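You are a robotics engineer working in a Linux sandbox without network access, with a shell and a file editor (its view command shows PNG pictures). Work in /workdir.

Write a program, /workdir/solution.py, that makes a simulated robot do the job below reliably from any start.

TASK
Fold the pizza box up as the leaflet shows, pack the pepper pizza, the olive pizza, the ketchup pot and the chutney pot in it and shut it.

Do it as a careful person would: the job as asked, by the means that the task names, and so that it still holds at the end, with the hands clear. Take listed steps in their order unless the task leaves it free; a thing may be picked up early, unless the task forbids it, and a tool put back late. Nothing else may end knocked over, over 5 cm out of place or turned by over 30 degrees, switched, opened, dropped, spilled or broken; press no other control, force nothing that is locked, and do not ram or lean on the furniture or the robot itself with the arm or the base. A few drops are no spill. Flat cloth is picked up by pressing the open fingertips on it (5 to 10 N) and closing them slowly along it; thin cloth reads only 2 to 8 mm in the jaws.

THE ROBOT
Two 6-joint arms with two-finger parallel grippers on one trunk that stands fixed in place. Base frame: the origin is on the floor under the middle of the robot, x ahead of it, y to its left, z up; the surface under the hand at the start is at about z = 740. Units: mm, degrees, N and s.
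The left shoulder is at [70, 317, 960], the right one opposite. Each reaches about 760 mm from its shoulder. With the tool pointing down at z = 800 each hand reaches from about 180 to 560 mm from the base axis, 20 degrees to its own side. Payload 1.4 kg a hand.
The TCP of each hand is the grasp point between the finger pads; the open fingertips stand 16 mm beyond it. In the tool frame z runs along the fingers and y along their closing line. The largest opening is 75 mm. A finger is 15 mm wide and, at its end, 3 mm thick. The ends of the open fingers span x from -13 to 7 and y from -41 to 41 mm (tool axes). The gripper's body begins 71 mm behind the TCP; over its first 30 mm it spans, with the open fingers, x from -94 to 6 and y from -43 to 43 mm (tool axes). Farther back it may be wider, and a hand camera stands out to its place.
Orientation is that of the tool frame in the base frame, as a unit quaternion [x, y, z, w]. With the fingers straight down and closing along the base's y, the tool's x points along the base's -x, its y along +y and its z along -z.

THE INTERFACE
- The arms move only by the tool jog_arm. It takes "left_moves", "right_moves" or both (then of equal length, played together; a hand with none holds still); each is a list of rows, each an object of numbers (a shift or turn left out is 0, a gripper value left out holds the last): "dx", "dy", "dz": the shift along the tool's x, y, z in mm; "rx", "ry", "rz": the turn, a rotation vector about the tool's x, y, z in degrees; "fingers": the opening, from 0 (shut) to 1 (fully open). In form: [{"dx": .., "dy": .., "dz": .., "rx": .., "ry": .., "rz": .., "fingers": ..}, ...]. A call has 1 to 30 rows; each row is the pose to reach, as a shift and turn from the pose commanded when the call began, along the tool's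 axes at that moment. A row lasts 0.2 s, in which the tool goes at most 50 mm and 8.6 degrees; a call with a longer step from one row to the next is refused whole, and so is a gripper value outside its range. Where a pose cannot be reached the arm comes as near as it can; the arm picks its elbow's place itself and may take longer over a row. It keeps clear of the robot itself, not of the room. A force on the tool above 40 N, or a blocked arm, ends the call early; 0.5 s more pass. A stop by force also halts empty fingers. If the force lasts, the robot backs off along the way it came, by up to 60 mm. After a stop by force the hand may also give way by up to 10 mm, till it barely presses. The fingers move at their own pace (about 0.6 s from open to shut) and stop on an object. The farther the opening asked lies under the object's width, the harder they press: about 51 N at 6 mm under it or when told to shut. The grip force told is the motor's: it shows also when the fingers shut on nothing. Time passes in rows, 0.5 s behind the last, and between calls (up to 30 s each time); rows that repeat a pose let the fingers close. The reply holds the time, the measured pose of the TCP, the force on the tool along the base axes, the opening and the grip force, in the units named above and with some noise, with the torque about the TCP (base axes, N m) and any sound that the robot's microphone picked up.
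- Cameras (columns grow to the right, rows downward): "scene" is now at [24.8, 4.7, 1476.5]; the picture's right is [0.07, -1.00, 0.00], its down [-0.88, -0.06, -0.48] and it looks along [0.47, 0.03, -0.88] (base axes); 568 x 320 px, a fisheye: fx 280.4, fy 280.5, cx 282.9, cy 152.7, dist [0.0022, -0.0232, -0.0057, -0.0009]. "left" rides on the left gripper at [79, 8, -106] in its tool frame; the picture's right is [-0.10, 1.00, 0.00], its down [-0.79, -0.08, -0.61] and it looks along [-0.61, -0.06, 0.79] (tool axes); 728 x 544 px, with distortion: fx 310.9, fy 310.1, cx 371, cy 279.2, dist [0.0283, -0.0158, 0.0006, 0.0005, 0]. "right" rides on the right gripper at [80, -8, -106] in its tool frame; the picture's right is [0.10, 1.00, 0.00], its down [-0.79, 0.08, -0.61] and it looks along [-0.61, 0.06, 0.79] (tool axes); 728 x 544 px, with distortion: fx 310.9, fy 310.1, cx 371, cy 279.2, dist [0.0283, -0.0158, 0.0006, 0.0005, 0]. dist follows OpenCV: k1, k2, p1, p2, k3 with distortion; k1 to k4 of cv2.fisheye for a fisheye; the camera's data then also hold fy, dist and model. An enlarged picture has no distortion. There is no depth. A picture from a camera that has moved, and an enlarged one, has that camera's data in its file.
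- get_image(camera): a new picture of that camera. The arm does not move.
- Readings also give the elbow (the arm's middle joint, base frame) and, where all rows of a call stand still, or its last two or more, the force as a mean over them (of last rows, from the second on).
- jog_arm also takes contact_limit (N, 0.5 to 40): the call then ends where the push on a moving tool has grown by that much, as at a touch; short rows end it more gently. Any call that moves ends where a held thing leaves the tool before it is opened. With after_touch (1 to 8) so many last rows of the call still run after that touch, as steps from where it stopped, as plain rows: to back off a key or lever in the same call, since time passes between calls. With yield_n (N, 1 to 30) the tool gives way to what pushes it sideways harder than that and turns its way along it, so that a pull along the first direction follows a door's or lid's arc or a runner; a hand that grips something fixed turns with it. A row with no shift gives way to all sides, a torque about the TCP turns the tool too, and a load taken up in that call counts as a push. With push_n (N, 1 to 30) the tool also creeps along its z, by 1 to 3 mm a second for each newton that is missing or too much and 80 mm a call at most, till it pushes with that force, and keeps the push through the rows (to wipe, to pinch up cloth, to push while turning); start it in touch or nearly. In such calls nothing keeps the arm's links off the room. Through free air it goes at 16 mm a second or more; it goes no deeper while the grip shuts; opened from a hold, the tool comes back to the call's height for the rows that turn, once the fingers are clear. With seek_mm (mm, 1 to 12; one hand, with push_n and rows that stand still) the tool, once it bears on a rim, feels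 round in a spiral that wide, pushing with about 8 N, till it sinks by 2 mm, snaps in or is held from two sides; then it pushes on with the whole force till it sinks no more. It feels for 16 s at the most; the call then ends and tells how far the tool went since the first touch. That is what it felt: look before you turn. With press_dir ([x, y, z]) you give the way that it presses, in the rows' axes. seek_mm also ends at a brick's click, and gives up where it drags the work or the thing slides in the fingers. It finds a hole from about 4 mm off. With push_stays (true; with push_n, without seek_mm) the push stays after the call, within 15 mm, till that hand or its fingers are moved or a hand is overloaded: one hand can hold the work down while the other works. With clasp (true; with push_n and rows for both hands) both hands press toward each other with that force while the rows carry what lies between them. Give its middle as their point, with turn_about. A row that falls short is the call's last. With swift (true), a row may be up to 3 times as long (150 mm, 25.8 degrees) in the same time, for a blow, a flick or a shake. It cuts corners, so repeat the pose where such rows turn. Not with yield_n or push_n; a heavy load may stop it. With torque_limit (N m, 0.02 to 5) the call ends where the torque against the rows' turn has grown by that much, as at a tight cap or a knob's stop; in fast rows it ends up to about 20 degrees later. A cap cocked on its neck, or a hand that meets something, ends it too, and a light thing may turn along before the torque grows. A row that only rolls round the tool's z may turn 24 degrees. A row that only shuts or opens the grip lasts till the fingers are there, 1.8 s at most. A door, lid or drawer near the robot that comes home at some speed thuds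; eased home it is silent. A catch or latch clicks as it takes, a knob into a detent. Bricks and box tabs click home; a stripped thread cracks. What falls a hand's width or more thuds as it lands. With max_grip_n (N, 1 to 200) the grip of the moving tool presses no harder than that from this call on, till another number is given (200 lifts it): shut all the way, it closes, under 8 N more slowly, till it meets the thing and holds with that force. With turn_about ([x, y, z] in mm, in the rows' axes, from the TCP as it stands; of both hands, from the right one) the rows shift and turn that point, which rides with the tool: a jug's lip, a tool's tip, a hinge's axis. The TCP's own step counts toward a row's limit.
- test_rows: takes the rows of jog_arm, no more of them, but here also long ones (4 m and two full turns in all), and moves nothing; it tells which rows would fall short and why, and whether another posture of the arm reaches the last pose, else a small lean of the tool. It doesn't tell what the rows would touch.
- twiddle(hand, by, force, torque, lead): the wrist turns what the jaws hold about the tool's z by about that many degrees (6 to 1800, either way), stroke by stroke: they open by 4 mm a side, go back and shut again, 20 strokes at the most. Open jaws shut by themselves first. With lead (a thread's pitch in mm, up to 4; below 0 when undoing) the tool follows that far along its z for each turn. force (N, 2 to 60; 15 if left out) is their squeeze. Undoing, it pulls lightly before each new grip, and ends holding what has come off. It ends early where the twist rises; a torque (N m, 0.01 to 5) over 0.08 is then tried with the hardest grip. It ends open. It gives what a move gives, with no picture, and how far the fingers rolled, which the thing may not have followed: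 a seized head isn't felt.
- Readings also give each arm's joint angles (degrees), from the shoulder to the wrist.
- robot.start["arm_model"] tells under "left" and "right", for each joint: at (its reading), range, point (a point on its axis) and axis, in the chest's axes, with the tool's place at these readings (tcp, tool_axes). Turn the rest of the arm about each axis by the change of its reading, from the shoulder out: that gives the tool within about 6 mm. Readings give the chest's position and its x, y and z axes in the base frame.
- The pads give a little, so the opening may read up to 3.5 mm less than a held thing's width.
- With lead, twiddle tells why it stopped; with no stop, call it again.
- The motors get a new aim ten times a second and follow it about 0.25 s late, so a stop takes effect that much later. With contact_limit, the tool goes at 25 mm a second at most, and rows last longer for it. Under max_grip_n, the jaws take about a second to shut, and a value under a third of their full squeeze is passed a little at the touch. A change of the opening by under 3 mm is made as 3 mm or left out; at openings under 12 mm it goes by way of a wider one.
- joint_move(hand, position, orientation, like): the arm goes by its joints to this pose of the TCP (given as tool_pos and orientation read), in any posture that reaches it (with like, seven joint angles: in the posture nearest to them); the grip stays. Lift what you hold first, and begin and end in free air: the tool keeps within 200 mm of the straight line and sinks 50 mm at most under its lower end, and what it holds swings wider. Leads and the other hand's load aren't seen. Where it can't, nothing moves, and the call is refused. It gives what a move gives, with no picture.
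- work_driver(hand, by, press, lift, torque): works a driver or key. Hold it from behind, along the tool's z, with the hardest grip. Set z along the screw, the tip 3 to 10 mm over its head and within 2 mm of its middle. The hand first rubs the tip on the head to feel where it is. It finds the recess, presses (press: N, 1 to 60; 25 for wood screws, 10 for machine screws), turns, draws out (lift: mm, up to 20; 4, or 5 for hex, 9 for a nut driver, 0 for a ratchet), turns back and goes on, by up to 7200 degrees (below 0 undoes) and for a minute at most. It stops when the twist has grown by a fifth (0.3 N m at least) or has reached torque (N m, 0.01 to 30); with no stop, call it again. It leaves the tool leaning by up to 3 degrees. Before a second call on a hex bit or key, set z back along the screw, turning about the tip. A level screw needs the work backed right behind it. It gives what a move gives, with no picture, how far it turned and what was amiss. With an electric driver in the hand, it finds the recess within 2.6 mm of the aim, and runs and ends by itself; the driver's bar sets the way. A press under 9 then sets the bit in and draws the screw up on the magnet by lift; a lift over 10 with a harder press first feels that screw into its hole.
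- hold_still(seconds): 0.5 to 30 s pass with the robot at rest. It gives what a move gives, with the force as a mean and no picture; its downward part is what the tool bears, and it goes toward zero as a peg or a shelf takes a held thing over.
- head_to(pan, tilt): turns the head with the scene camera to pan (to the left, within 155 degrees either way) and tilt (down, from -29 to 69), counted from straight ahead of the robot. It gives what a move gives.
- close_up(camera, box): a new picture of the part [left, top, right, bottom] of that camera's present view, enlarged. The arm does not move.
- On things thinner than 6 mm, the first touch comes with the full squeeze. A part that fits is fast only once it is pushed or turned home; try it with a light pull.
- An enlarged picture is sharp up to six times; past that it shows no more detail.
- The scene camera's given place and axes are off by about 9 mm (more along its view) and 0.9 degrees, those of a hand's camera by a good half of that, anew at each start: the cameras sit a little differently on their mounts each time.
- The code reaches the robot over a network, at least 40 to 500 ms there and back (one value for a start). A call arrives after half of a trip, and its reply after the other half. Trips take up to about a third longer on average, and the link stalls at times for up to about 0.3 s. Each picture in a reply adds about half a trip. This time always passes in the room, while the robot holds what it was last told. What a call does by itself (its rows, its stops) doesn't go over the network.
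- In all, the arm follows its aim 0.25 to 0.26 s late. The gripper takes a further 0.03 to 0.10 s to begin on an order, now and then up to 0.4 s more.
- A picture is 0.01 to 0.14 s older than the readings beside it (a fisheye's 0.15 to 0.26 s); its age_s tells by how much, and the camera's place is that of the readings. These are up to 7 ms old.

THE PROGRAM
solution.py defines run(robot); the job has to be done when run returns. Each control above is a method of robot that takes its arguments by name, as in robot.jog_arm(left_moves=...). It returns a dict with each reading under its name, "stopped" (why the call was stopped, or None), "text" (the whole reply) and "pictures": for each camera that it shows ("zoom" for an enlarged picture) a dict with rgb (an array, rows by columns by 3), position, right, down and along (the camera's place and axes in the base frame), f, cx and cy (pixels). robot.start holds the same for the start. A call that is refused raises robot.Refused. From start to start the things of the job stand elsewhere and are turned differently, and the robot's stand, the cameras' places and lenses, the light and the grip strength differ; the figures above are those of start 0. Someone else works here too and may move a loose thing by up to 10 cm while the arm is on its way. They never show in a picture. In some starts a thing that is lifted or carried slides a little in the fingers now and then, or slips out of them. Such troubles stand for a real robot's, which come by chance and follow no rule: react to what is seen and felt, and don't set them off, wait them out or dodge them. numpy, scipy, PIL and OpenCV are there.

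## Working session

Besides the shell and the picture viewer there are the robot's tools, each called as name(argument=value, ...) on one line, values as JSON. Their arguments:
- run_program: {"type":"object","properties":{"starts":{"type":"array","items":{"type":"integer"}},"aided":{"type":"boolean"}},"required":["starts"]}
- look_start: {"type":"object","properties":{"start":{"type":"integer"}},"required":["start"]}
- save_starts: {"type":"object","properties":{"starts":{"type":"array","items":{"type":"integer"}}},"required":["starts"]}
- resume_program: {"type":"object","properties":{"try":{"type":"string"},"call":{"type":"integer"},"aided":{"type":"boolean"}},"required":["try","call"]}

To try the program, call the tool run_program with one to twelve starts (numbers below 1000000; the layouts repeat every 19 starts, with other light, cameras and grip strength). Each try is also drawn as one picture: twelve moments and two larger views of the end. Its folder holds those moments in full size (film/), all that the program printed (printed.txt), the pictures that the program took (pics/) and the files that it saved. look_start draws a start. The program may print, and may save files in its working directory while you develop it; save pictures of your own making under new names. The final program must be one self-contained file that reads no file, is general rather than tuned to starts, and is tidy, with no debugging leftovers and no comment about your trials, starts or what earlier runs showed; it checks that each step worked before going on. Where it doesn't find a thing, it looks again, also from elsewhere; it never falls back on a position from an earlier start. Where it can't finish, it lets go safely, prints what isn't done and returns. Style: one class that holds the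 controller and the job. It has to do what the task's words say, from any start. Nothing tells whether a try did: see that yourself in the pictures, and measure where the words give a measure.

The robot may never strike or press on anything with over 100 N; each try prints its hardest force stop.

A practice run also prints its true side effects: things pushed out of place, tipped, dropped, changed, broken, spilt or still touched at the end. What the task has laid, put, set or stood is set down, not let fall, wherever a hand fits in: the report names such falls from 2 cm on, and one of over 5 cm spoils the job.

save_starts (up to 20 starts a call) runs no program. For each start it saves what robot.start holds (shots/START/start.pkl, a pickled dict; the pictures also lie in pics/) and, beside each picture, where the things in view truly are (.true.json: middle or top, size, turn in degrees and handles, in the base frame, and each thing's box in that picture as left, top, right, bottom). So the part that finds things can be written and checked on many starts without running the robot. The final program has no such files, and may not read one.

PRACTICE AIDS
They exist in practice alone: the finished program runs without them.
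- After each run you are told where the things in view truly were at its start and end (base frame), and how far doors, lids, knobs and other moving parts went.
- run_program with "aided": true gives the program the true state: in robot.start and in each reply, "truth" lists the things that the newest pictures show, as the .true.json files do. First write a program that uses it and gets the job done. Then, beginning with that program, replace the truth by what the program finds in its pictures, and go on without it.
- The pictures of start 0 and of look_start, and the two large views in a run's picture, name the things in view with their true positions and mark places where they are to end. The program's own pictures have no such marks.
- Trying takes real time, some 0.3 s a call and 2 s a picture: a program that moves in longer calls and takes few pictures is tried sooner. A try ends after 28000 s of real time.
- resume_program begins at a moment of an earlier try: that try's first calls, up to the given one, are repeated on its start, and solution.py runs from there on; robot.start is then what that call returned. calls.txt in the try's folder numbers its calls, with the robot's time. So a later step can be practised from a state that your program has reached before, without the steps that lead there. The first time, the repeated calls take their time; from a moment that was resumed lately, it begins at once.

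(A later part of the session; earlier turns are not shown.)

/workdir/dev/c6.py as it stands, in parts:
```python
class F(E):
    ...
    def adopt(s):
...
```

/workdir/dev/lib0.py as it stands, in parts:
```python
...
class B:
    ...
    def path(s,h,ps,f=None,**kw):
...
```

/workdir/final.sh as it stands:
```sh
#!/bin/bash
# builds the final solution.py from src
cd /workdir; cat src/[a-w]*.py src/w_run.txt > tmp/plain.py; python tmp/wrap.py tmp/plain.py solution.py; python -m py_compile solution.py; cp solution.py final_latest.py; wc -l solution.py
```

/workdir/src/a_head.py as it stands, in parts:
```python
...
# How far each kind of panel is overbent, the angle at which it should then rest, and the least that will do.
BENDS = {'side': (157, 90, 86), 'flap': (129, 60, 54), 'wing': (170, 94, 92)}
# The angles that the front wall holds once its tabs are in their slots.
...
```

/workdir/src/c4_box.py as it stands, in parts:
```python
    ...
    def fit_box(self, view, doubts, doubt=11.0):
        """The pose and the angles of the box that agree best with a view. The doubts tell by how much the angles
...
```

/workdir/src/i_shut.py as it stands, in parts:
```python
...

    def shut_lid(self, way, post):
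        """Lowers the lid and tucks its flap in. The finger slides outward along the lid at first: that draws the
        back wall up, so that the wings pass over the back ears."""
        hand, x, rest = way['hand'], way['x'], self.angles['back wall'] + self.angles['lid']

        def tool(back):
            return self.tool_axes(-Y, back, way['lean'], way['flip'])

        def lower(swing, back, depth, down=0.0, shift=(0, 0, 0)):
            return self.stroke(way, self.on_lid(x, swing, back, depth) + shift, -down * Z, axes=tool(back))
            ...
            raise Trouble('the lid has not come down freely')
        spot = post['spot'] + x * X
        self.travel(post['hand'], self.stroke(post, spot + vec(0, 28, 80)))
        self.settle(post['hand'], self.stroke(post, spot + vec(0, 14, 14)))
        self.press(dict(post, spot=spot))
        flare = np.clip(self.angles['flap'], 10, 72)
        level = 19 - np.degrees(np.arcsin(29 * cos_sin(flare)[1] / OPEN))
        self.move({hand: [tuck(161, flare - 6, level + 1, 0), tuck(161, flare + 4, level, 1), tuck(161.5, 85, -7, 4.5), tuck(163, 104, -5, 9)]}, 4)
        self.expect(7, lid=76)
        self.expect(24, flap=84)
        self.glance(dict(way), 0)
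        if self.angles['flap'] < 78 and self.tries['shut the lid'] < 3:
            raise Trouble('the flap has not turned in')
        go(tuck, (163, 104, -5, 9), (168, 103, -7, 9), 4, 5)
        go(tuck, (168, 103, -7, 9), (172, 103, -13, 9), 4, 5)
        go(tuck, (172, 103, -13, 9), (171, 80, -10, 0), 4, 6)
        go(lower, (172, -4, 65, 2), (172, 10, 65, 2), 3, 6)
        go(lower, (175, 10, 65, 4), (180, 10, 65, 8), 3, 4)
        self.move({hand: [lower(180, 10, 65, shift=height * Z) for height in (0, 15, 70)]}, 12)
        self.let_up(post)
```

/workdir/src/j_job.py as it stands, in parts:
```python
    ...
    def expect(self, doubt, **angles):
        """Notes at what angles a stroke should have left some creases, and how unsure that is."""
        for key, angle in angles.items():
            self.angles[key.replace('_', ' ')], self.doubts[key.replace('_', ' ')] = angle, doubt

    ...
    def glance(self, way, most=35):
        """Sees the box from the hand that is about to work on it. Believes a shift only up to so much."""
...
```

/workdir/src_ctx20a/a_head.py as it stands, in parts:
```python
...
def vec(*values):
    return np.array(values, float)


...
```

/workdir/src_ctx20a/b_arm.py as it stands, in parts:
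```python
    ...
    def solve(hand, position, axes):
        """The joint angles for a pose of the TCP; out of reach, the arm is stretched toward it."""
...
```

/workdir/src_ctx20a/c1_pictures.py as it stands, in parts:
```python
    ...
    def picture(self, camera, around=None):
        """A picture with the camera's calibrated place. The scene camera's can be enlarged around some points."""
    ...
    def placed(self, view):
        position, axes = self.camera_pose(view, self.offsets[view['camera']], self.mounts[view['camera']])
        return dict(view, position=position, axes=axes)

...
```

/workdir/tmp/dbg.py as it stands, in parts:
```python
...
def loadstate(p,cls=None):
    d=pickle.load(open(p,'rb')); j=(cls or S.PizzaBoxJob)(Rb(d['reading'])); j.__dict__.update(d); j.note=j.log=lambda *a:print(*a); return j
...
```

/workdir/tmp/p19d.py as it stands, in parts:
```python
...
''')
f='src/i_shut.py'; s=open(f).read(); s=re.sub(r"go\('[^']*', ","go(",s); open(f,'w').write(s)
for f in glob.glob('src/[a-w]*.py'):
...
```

```bash
cd /workdir && sed -n 1,62p src/c1_pictures.py; cat tmp/dbg.py | head -30; ls runs/099_start101/pics | sort -n | tail -60 | tr '\n' ' '; ls runs/099_start101/*.pkl; cat $(ls runs/099_start101/pics/*left.json | tail -1)
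```

```text
    # ---------------------------------------------------------------- pictures

    def picture(self, camera, around=None):
        """A picture with the camera's calibrated place. The scene camera's can be enlarged around some points."""
        if around is None:
            raw = self.call('get_image', camera=camera)['pictures'][camera]
        else:
            pixels = self.project(self.placed(self.overview), around)[0]
            size = self.overview['rgb'].shape[1::-1]
            corners = np.clip([pixels.min(0) - 4, pixels.max(0) + 4], [[0, 0], [24, 24]], [np.subtract(size, 24), size])
            raw = self.call('close_up', camera=camera, box=corners.astype(int).ravel().tolist())['pictures']['zoom']
        return self.view_of(camera, raw)

    def view_of(self, camera, raw):
        view = {'camera': camera, 'rgb': raw['rgb'], 'f': vec(raw['f'], raw.get('fy', raw['f'])), 'c': vec(raw['cx'], raw['cy']),
                'given': (vec(*raw['position']), vec(raw['right'], raw['down'], raw['along']).T)}
        if camera in HANDS:
            lens = vec([raw['f'], 0, raw['cx']], [0, raw['fy'], raw['cy']], [0, 0, 1])
            position, axes = self.read_pose(camera)
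            view.update(rgb=cv2.undistort(raw['rgb'], lens, np.array(raw['dist'])), q=self.solve(camera, position, axes),
                        given=((view['given'][0] - position) @ axes, axes.T @ view['given'][1]))
        elif 'dist' in raw:
            view['fisheye'] = np.r_[raw['dist'][::-1], 1]
        return self.placed(view)

    def placed(self, view):
        position, axes = self.camera_pose(view, self.offsets[view['camera']], self.mounts[view['camera']])
        return dict(view, position=position, axes=axes)

    def camera_pose(self, view, offsets, mount):
        position, axes = view['given'][0] + mount[:3], turn(mount[3:]) @ view['given'][1]
        if view['camera'] == 'scene':
            return position, axes
        tcp, tool, _ = self.chain(view['camera'], view['q'] + offsets)
        return tcp + tool @ position, tool @ axes

    @staticmethod
    def project(view, points, slack=None):
        """Pixels and depths of points; the slack shifts and turns the camera."""
        position, axes = view['position'], view['axes']
        if slack is not None:
            position, axes = position + slack[..., None, :3], turn(slack[..., 3:]) @ axes
        local = (points - position) @ axes
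        depth = np.maximum(local[..., 2], 10)
        if 'fisheye' not in view:
            return local[..., :2] / depth[..., None] * view['f'] + view['c'], depth
        aside = np.hypot(local[..., 0], local[..., 1]) + 1e-9
        angle = np.arctan2(aside, local[..., 2])
        radius = angle * np.polyval(view['fisheye'], angle ** 2)
        return local[..., :2] * (radius / aside)[..., None] * view['f'] + view['c'], depth

    @staticmethod
    def sample(image, pixels, order=1, outside=0.0):
        return map_coordinates(image, [pixels[..., 1], pixels[..., 0]], order=order, cval=outside)

    @staticmethod
    def grid(middle, reach, scale, height=0.0):
        """Points on a level square over the table; columns run along x, rows along y."""
        steps = scale * np.arange(-int(reach / scale), int(reach / scale) + 1)
        x, y = np.meshgrid(middle[0] + steps, middle[1] + steps)
        return np.stack([x, y, np.full(x.shape, TABLE + height)], -1)
import sys,pickle,numpy as np,cv2,os,io
sys.path.insert(0,'/workdir'); import solution as S
from util import sheet
from solution import *
class Rb:
    Refused=Exception
    def __init__(s,r): s.start=r
def loadstate(p,cls=None):
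    d=pickle.load(open(p,'rb')); j=(cls or S.PizzaBoxJob)(Rb(d['reading'])); j.__dict__.update(d); j.note=j.log=lambda *a:print(*a); return j
def top(j,boxes=(),arms=(),k=.32):
    im=np.full((int(1150*k),int(1700*k),3),255,np.uint8)
    def px(P): P=np.asarray(P); return np.int32(np.stack([(850-P[...,1])*k,(1000-P[...,0])*k],-1))
    def line(P,c): cv2.polylines(im,[px(P)],True,c,1,cv2.LINE_AA)
    def rect(pose,h): o,a=j.box_frame(np.array(pose,float)); return o+np.c_[np.array(h)*[[1,1],[-1,1],[-1,-1],[1,-1]],[0]*4]@a.T
    line(rect(*j.table),(0,100,200)); line(rect((23,0,0),(144,395)),(0,0,0))
    for n,p in j.things.items(): line(rect(p,np.array(SIZES[n.split()[-1]][:2])/2),(0,150,0))
    for n,(o,yaw,lo,hi,lean) in j.obstacles.items(): line(o+np.array([[lo[0],lo[1],0],[hi[0],lo[1],0],[hi[0],hi[1],0],[lo[0],hi[1],0]])@about(2,yaw).T,(255,0,255))
    for b,c in zip([j.box,*boxes],[(255,0,0),(0,0,255),(0,150,150)]*9):
        o,a=j.box_frame(np.array(b,float))
        for n,(ax,sh) in j.panel_frames(j.angles).items(): ol=np.array(PANELS[n][3]); line(o+(sh+np.c_[ol,[0]*len(ol)]@ax.T)@a.T,c)
    for h,q,w in arms:
        for m,r in zip(*j.arm_balls(h,q,w)): cv2.circle(im,tuple(px(m).tolist()),int(r*k),(90,90,90),1)
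    return im
1204_zoom.json 1204_zoom.png 1205_zoom.json 1205_zoom.png 1210_left.json 1210_left.png 1219_zoom.json 1219_zoom.png 1220_left.json 1220_left.png 1222_zoom.json 1222_zoom.png 1223_left.json 1223_left.png 1225_zoom.json 1225_zoom.png 1226_left.json 1226_left.png 1228_zoom.json 1228_zoom.png 1229_left.json 1229_left.png 1230_left.json 1230_left.png 1240_zoom.json 1240_zoom.png 1241_left.json 1241_left.png 1243_zoom.json 1243_zoom.png 1244_left.json 1244_left.png 1246_zoom.json 1246_zoom.png 1247_left.json 1247_left.png 1249_zoom.json 1249_zoom.png 1250_left.json 1250_left.png 1252_zoom.json 1252_zoom.png 1253_left.json 1253_left.png 1255_zoom.json 1255_zoom.png 1256_left.json 1256_left.png 1258_zoom.json 1258_zoom.png 1259_left.json 1259_left.png 1261_zoom.json 1261_zoom.png 1262_left.json 1262_left.png 1266_zoom.json 1266_zoom.png 1267_zoom.json 1267_zoom.png runs/099_start101/rec_0045_005.pkl
runs/099_start101/rec_0046_006.pkl
runs/099_start101/rec_0050_007.pkl
runs/099_start101/rec_0070_008.pkl
runs/099_start101/rec_0106_009.pkl
runs/099_start101/state_107_shut_the_lid.pkl
runs/099_start101/state_46_adopt.pkl
{"position": [266.5, -73.4, 934.7], "right": [0.1597, 0.9695, 0.1856], "down": [0.2891, -0.2258, 0.9303], "along": [0.9439, -0.0949, -0.3164], "f": 310.9, "cx": 371.0, "cy": 279.2, "fy": 310.1, "dist": [0.0283, -0.0158, 0.0006, 0.0005, 0], "model": "radial", "age_s": 0.072}
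```

```bash
cd /workdir && cat > tmp/tk.py <<'E'
import sys,json,glob,pickle
sys.path.insert(0,'/workdir'); sys.path.insert(0,'/workdir/tmp')
from dbg import *
def load(run,rec,pic=None):
    d=f'/workdir/runs/{run}_start101/'; r=pickle.load(open(glob.glob(d+rec)[0],'rb'))
    j=loadstate(sorted(glob.glob(d+'state_*adopt.pkl'))[0]); j.__dict__.update(r['state']); v=dict(r['view'],rgb=cv2.imdecode(r['png'],1)); q=dict(r['q'])
    if pic:
        m=json.load(open(d+f'pics/{pic}_left.json')); im=cv2.imread(d+f'pics/{pic}_left.png')[...,::-1].copy()
        ax=vec(m['right'],m['down'],m['along']).T@v['given'][1].T; pos=vec(*m['position'])-ax@v['given'][0]
        v['q']=j.solve('left',pos,ax); v['rgb']=cv2.undistort(im,vec([m['f'],0,m['cx']],[0,m['fy'],m['cy']],[0,0,1]),np.array(m['dist'])); v=j.placed(v); q['left']=v['q']+j.offsets['left']
    j.joints=lambda h:q[h]
    return j,v
cases=[('107','rec_0290*',None,'76/116'),('108','rec_0286*',None,'77/117'),('099','rec_0070*',1244,'85/58'),('099','rec_0070*',1247,'89/35')]
for c in cases:
    out=[]
    for L,dL,F,dF in ((76,7,84,24),(78,8,95,30),(76,5,112,10),(86,5,50,14)):
        j,v=load(*c[:3]); j.expect(dL,lid=L); j.expect(dF,flap=F); j.expect(3,back_wall=87)
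        p,a,s=j.fit_box(v,j.doubts); out.append(f"L{a['lid']:.0f} F{a['flap']:.0f} s{s:.0f}")
    print(c,out)
E
python tmp/tk.py
```

```text
('107', 'rec_0290*', None, '76/116') ['L77 F91 s68', 'L78 F90 s69', 'L77 F111 s65', 'L87 F65 s55']
('108', 'rec_0286*', None, '77/117') ['L75 F84 s63', 'L75 F86 s62', 'L76 F112 s64', 'L89 F38 s55']
('099', 'rec_0070*', 1244, '85/58') ['L88 F53 s54', 'L89 F49 s45', 'L83 F112 s42', 'L88 F50 s50']
('099', 'rec_0070*', 1247, '89/35') ['L89 F36 s49', 'L94 F100 s22', 'L86 F112 s17', 'L89 F37 s44']
```

```bash
cd /workdir && python - <<'E'
def sub(p,a,b):
    s=open(p).read(); assert s.count(a)==1,(p,a,s.count(a)); open(p,'w').write(s.replace(a,b))
sub('src/i_shut.py',"""        self.expect(7, lid=76)
        self.expect(24, flap=84)
        self.glance(dict(way), 0)
        if self.angles['flap'] < 78 and self.tries['shut the lid'] < 3:
""","""        if self.tries['shut the lid'] < 3 and not self.flap_is_in(hand):
""")
sub('src/i_shut.py',"""    def shut_lid(self, way, post):
""",'''    def flap_is_in(self, hand):
        """Whether the flap looks turned in under the lid rather than lying on the front wall."""
        view, scores = self.picture(hand), []
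        for lid, flap in ((86, 50), (76, 110)):
            self.expect(5, lid=lid)
            self.expect(12, flap=flap)
            scores.append(self.fit_box(view, self.doubts)[2])
        return scores[1] > scores[0] - 4

    def shut_lid(self, way, post):
''')
sub('src/a_head.py',"'flap': (129, 60, 54)","'flap': (131, 61, 55)")
E
cat tmp/fake.py | head -60; ./mk.sh dev/a1.py; (time timeout 500 python tmp/fake.py 6) 2>&1 | tail -8; tail -5 tmp/fk/6/log.txt | cut -c1-200
```

```text
"""kinematic stand-in for the robot: catches code errors and planning failures. Layouts with survey pictures only."""
import sys,pickle,json,numpy as np,importlib.util,os,glob
from util import load
from scipy.spatial.transform import Rotation as Rot
sp=importlib.util.spec_from_file_location('sol','/workdir/solution.py'); sol=importlib.util.module_from_spec(sp); sp.loader.exec_module(sol)
class Fake:
    Refused=Exception
    def __init__(s,st):
        s.d=[d for d in sorted(glob.glob('/workdir/runs/07[12]_start*')) if int(d.split('start')[1])%19==st][0]
        s.start=pickle.load(open(f'/workdir/shots/{st}/start.pkl','rb')); s.start['truth']=json.load(open(f'/workdir/shots/{st}/pics/000_scene.true.json'))['things']
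        s.r={k:v for k,v in s.start.items() if k not in('pictures','truth')}; s.r['stopped']=None
        s.p={h:(np.array(s.r[h+'_tool_pos']),Rot.from_quat(s.r[h+'_orientation']).as_matrix()) for h in('left','right')}
    def jog_arm(s,left_moves=None,right_moves=None,**kw):
        s.g=kw.get('max_grip_n',getattr(s,'g',0)); s.r=dict(s.r); s.r['heard']='click' if kw.get('max_grip_n')==5 else ''
        for h,m in(('left',left_moves),('right',right_moves)):
            if not m: continue
            assert len(m)<=30; p0,R0=s.p[h]; lp,lR=p0,R0
            for r in m:
                p=p0+R0@[r['dx'],r['dy'],r['dz']]; R=R0@Rot.from_rotvec([r['rx'],r['ry'],r['rz']],degrees=True).as_matrix()
                assert np.linalg.norm(p-lp)<50 and np.degrees(Rot.from_matrix(lR.T@R).magnitude())<8.6; lp,lR=p,R
            s.p[h]=p,R; s.r[h+'_tool_pos']=p.tolist(); s.r[h+'_orientation']=Rot.from_matrix(R).as_quat().tolist(); s.r[h+'_gripper_force']=10*(m[-1]['fingers']<.99); s.r[h+'_grip_width']=m[-1]['fingers']*75 or (48 if 2<s.g<9 and s.g!=5 else 2.5); n=len(m)
        s.r['time_s']+=.7+.2*n; return s.r
    def get_image(s,camera): return {'pictures':dict(s.start['pictures'],scene=load(sorted(glob.glob(s.d+'/pics/*_scene.png'))[1]))}
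    def close_up(s,**k): return {'pictures':{'zoom':load(s.d+'/pics/014_zoom.png' if '064' in s.d else sorted(glob.glob(s.d+'/pics/*_zoom.png'))[0])}}
    def joint_move(s,hand,position,orientation,**k): s.p[hand]=np.array(position),Rot.from_quat(orientation).as_matrix(); return s.r
    def head_to(s,**k): return s.r
    def hold_still(s,**k): return s.r
def cal(s):
    f=s.find_blank(); s.box=s.tbox(); s.box[2]%=360; o,a=s.box_frame(); s.mounts['scene']=np.r_[o+a@f[1]-f[0]['given'][0],sol.turn_vector(a@f[2]@f[0]['given'][1].T)]; s.survey(); s.zero=(s.box,s.box)
    for n in sol.PLACES: s.things[n]=s.mapped(n)
if __name__=='__main__':
    sol.E.calibrate=cal; sol.E.save=lambda s,t,f=sol.E.save:f(s,t.split('_',1)[-1]); sol.E.st=lambda *a:0
    for st in sys.argv[1:]:
        os.makedirs(f'/workdir/tmp/fk/{st}',exist_ok=True); os.chdir(f'/workdir/tmp/fk/{st}'); os.system('rm -f *.pkl')
        f=Fake(int(st))
        if sol.BLOB:
            import zlib,base64; d=pickle.loads(zlib.decompress(base64.b64decode(sol.BLOB))); f.r=dict(d['reading']); f.p=dict(d['aim'])
        print('==',st,flush=True); so=sys.stdout; sys.stdout=open("out.txt","w"); sol.run(f); sys.stdout=so; os.system("grep -c '] slide' log.txt | tr '\\n' ' '; grep '] plan' log.txt | sed -E 's/.*plan [a-z ]+ ([0-9.inf]+) ([lr]).*/\\1\\2/' | tr '\\n' ' '; grep -o 'cpu [0-9]*$' log.txt | tail -1; tail -1 log.txt | cut -c1-60")
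  File "/workdir/tmp/fake.py", line 9, in __init__
    s.d=[d for d in sorted(glob.glob('/workdir/runs/07[12]_start*')) if int(d.split('start')[1])%19==st][0]
        ~~~~~~~~~~~~~~~~~~~~~~~~~~~~~~~~~~~~~~~~~~~~~~~~~~~~~~~~~~~~~~~~~~~~~~~~~~~~~~~~~~~~~~~~~~~~~~~~^^^
IndexError: list index out of range

real	0m0.873s
user	0m0.740s
sys	0m0.109s
[552 930s] KEY jog_arm heard 
[553 933s] KEY jog_arm heard 
[554 933s] LOOKED shut the lid  box[ 341. -292.  178.]
[554 933s] SAVED shut_the_lid call 554
[554 933s] END []  box[ 341. -292.  178.]
```

```bash
cd /workdir && ls -d runs/07[12]_start* | tr '\n' ' '; (time timeout 500 python tmp/fake.py 8) 2>&1 | tail -6; cat tmp/fk/8/out.txt | cut -c1-200; grep -c . tmp/fk/8/log.txt; grep "TROUBLE\|CRASH" tmp/fk/8/log.txt | head
```

```text
runs/071_start10 runs/071_start2 runs/071_start5 runs/071_start7 runs/071_start9 runs/072_start10 runs/072_start5 runs/072_start7 runs/072_start9         ~~~~~~~~~~~~~~~~~~~~~~~~~~~~~~~~~~~~~~~~~~~~~~~~~~~~~~~~~~~~~~~~~~~~~~~~~~~~~~~~~~~~~~~~~~~~~~~~^^^
IndexError: list index out of range

real	0m1.184s
user	0m0.800s
sys	0m0.116s
shut the lid: the lid has not come down freely
shut the lid: the lid has not come down freely
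shut the lid: the lid has not come down freely
shut the lid: the lid has not come down freely
shut the lid: the lid has not come down freely
shut the lid: the lid has not come down freely
NOT DONE could not shut the lid
687
```

```bash
cd /workdir && (time timeout 500 python tmp/fake.py 7) 2>&1 | tail -6; cat tmp/fk/7/out.txt | cut -c1-200; grep "TROUBLE\|CRASH" tmp/fk/7/log.txt | head; tail -3 tmp/fk/7/log.txt | cut -c1-150
```

```text
5 [17 24s] plan fold the right side r{'lean': 0, 'flip': -1}  box [ 449.6 -194.5  141. ] cpu 9 [51 72s] plan fold the right side l{'back': 32, 'lean': 0, 'flip': -1} r{'spot': [-15.0, 62.0, 3.0]} box [ 449.6 -194.5  141. ] cpu 9 [78 119s] plan fold the right side l{'back': 32, 'lean': 0, 'flip': -1} r{'spot': [-15.0, 62.0, 3.0]} box [ 449.6 -194.5  141. ] cpu 10 [106 165s] plan fold the right side l{'back': 32, 'lean': 0, 'flip': 1} r{'spot': [-15.0, 62.0, 3.0]} box [ 449.6 -194.5  141. ] cpu 10 [134 211s] plan fold the left side r{'lean': 0, 'flip': 1}  box [ 449.6 -194.5  141. ] cpu 10 [169 262s] plan fold the left side r{'back': 18, 'lean': -26, 'flip': 1} l{'spot': [15.0, -62.0, 3.0]} box [ 449.6 -194.5  141. ] cpu 14 [196 315s] plan fold the left side r{'back': 18, 'lean': -26, 'flip': 1} l{'spot': [15.0, -62.0, 3.0]} box [ 449.6 -194.5  141. ] cpu 18 [224 366s] plan fold the left side r{'back': 18, 'lean': -26, 'flip': 1} l{'spot': [15.0, -62.0, 3.0]} box [ 449.6 -194.5  141. ] cpu 22 [263 437s] plan turn in the left front ear l{'flip': 1, 'lean': 0, 'most': 145, 'askew': 0} r{'spot': [0.0, 60.0, 3.0]} box [ 327.6 -175.1  192.2] cpu 30 [299 499s] plan turn in the right front ear l{'flip': -1, 'lean': -12, 'most': 145, 'askew': 24} r{'spot': [-55.0, 60.0, 3.0]} box [ 447.  -174.1  147.2] cpu 43 [324 542s] plan lock the front wall l{'x':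 20, 'lean': -26, 'flip': -1} r{'spot': [-55.0, 25.0, 3.0]} box [ 447.  -174.1  147.2] cpu 52 [382 649s] plan turn in the left back ear r{'flip': 1, 'lean': 0, 'most': 145, 'askew': 0} l{'spot': [55.0, -55.0, 3.0]} box [ 447.  -174.1  147.2] cpu 53 [417 716s] plan turn in the right back ear r{'flip': -1, 'lean': -12, 'most': 145, 'askew': 0} l{'spot': [-55.0, 0.0, 3.0]} box [ 408.5 -162.7  191.5] cpu 65 [443 761s] plan fold the flap r{'lean': 0, 'flip': 1}  box [ 408.5 -162.7  191.5] cpu 65 [525 866s] plan fold the left wing r{'lean': 0, 'flip': 1}  box [ 408.5 -162.7  191.5] cpu 65 [630 1030s] plan fold the right wing r{'lean': 13, 'flip': -1}  box [ 408.5 -162.7  191.5] cpu 66 [735 1186s] plan pack the pepper pizza r{'spot': [-2.0, 0.0, 11.0], 'lean': 0} box [ 408.5 -162.7  191.5] cpu 66 [760 1238s] plan pack the olive pizza l{'spot': [0.8, -0.0, 10.8], 'lean': -10} box [381.1 -82.  170.5] cpu 76 [773 1267s] plan pack the ketchup pot l{'spot': [-0.1, -0.1, 16.8], 'lean': -10} box [381.1 -82.  170.5] cpu 76 [787 1299s] plan pack the chutney pot l{'spot': [1.0, 1.7, 17.0], 'lean': 0} box [381.1 -82.  170.5] cpu 76 [801 1330s] plan raise the back wall r{'x': 0, 'lean': 0, 'flip': 1, 'back': 44} l{'spot': [0.0, -93.2, 20.0], 'lean': 0, 'flip': -1} box [381.1 -82.  170.5] cpu 77 [845 1411s] plan raise the back wall r{'x': 0, 'lean': 0, 'flip': 1, 'back': 44} l{'spot': [0.0, -93.2, 20.0], 'lean': 0, 'flip': -1} box [381.1 -82.  170.5] cpu 78 [878 1470s] plan raise the back wall r{'x': 0, 'lean': -12, 'flip': 1, 'back': 44} l{'spot': [0.0, -93.2, 20.0], 'lean': 0, 'flip': -1} box [381.1 -82.  170.5] cpu 79 [911 1529s] plan raise the back wall r{'x': 0, 'lean': 0, 'flip': 1, 'back': 44} l{'spot': [0.0, -93.2, 20.0], 'lean': 0, 'flip': -1} box [381.1 -82.  170.5] cpu 80 [944 1588s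] plan shut the lid l{'x': 25, 'lean': -30, 'flip': 1, 'back': -36} r{'spot': [0.0, 107.0, 0.0], 'lean': 0, 'flip': 1} box [381.1 -82.  170.5] cpu 88 cpu 88
[1007 1650s] END ['shut the lid']  box[ 432. -180.  141.]

real	1m36.218s
user	1m30.744s
sys	0m1.563s
see the box: 'E' object has no attribute 'recs'
see the box: 'E' object has no attribute 'recs'
see the box: 'E' object has no attribute 'recs'
see the box: 'E' object has no attribute 'recs'
see the box: 'E' object has no attribute 'recs'
see the box: 'E' object has no attribute 'recs'
see the box: 'E' object has no attribute 'recs'
see the box: 'E' object has no attribute 'recs'
Not done: shut the lid; press the lid home
[979 1650s] TROUBLE AttributeError("'E' object has no attribute 'recs'")
[983 1650s] TROUBLE AttributeError("'E' object has no attribute 'recs'")
[987 1650s] TROUBLE AttributeError("'E' object has no attribute 'recs'")
[991 1650s] TROUBLE AttributeError("'E' object has no attribute 'recs'")
[995 1650s] TROUBLE AttributeError("'E' object has no attribute 'recs'")
[999 1650s] TROUBLE AttributeError("'E' object has no attribute 'recs'")
[1003 1650s] TROUBLE AttributeError("'E' object has no attribute 'recs'")
[1007 1650s] TROUBLE AttributeError("'E' object has no attribute 'recs'")
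[1006 1650s] tray seen scene 0.3 [415.  204.  156.9]
[1007 1650s] TROUBLE AttributeError("'E' object has no attribute 'recs'")
[1007 1650s] END ['shut the lid']  box[ 432. -180.  141.]
```

```bash
cd /workdir && ./final.sh && rm -rf src_ctx20 && cp -r src src_ctx20 && grep -c "BLOB\|class Dev\|s\.log" solution.py; python -m pyflakes solution.py 2>/dev/null | head
```

```text
2547 solution.py
0
```

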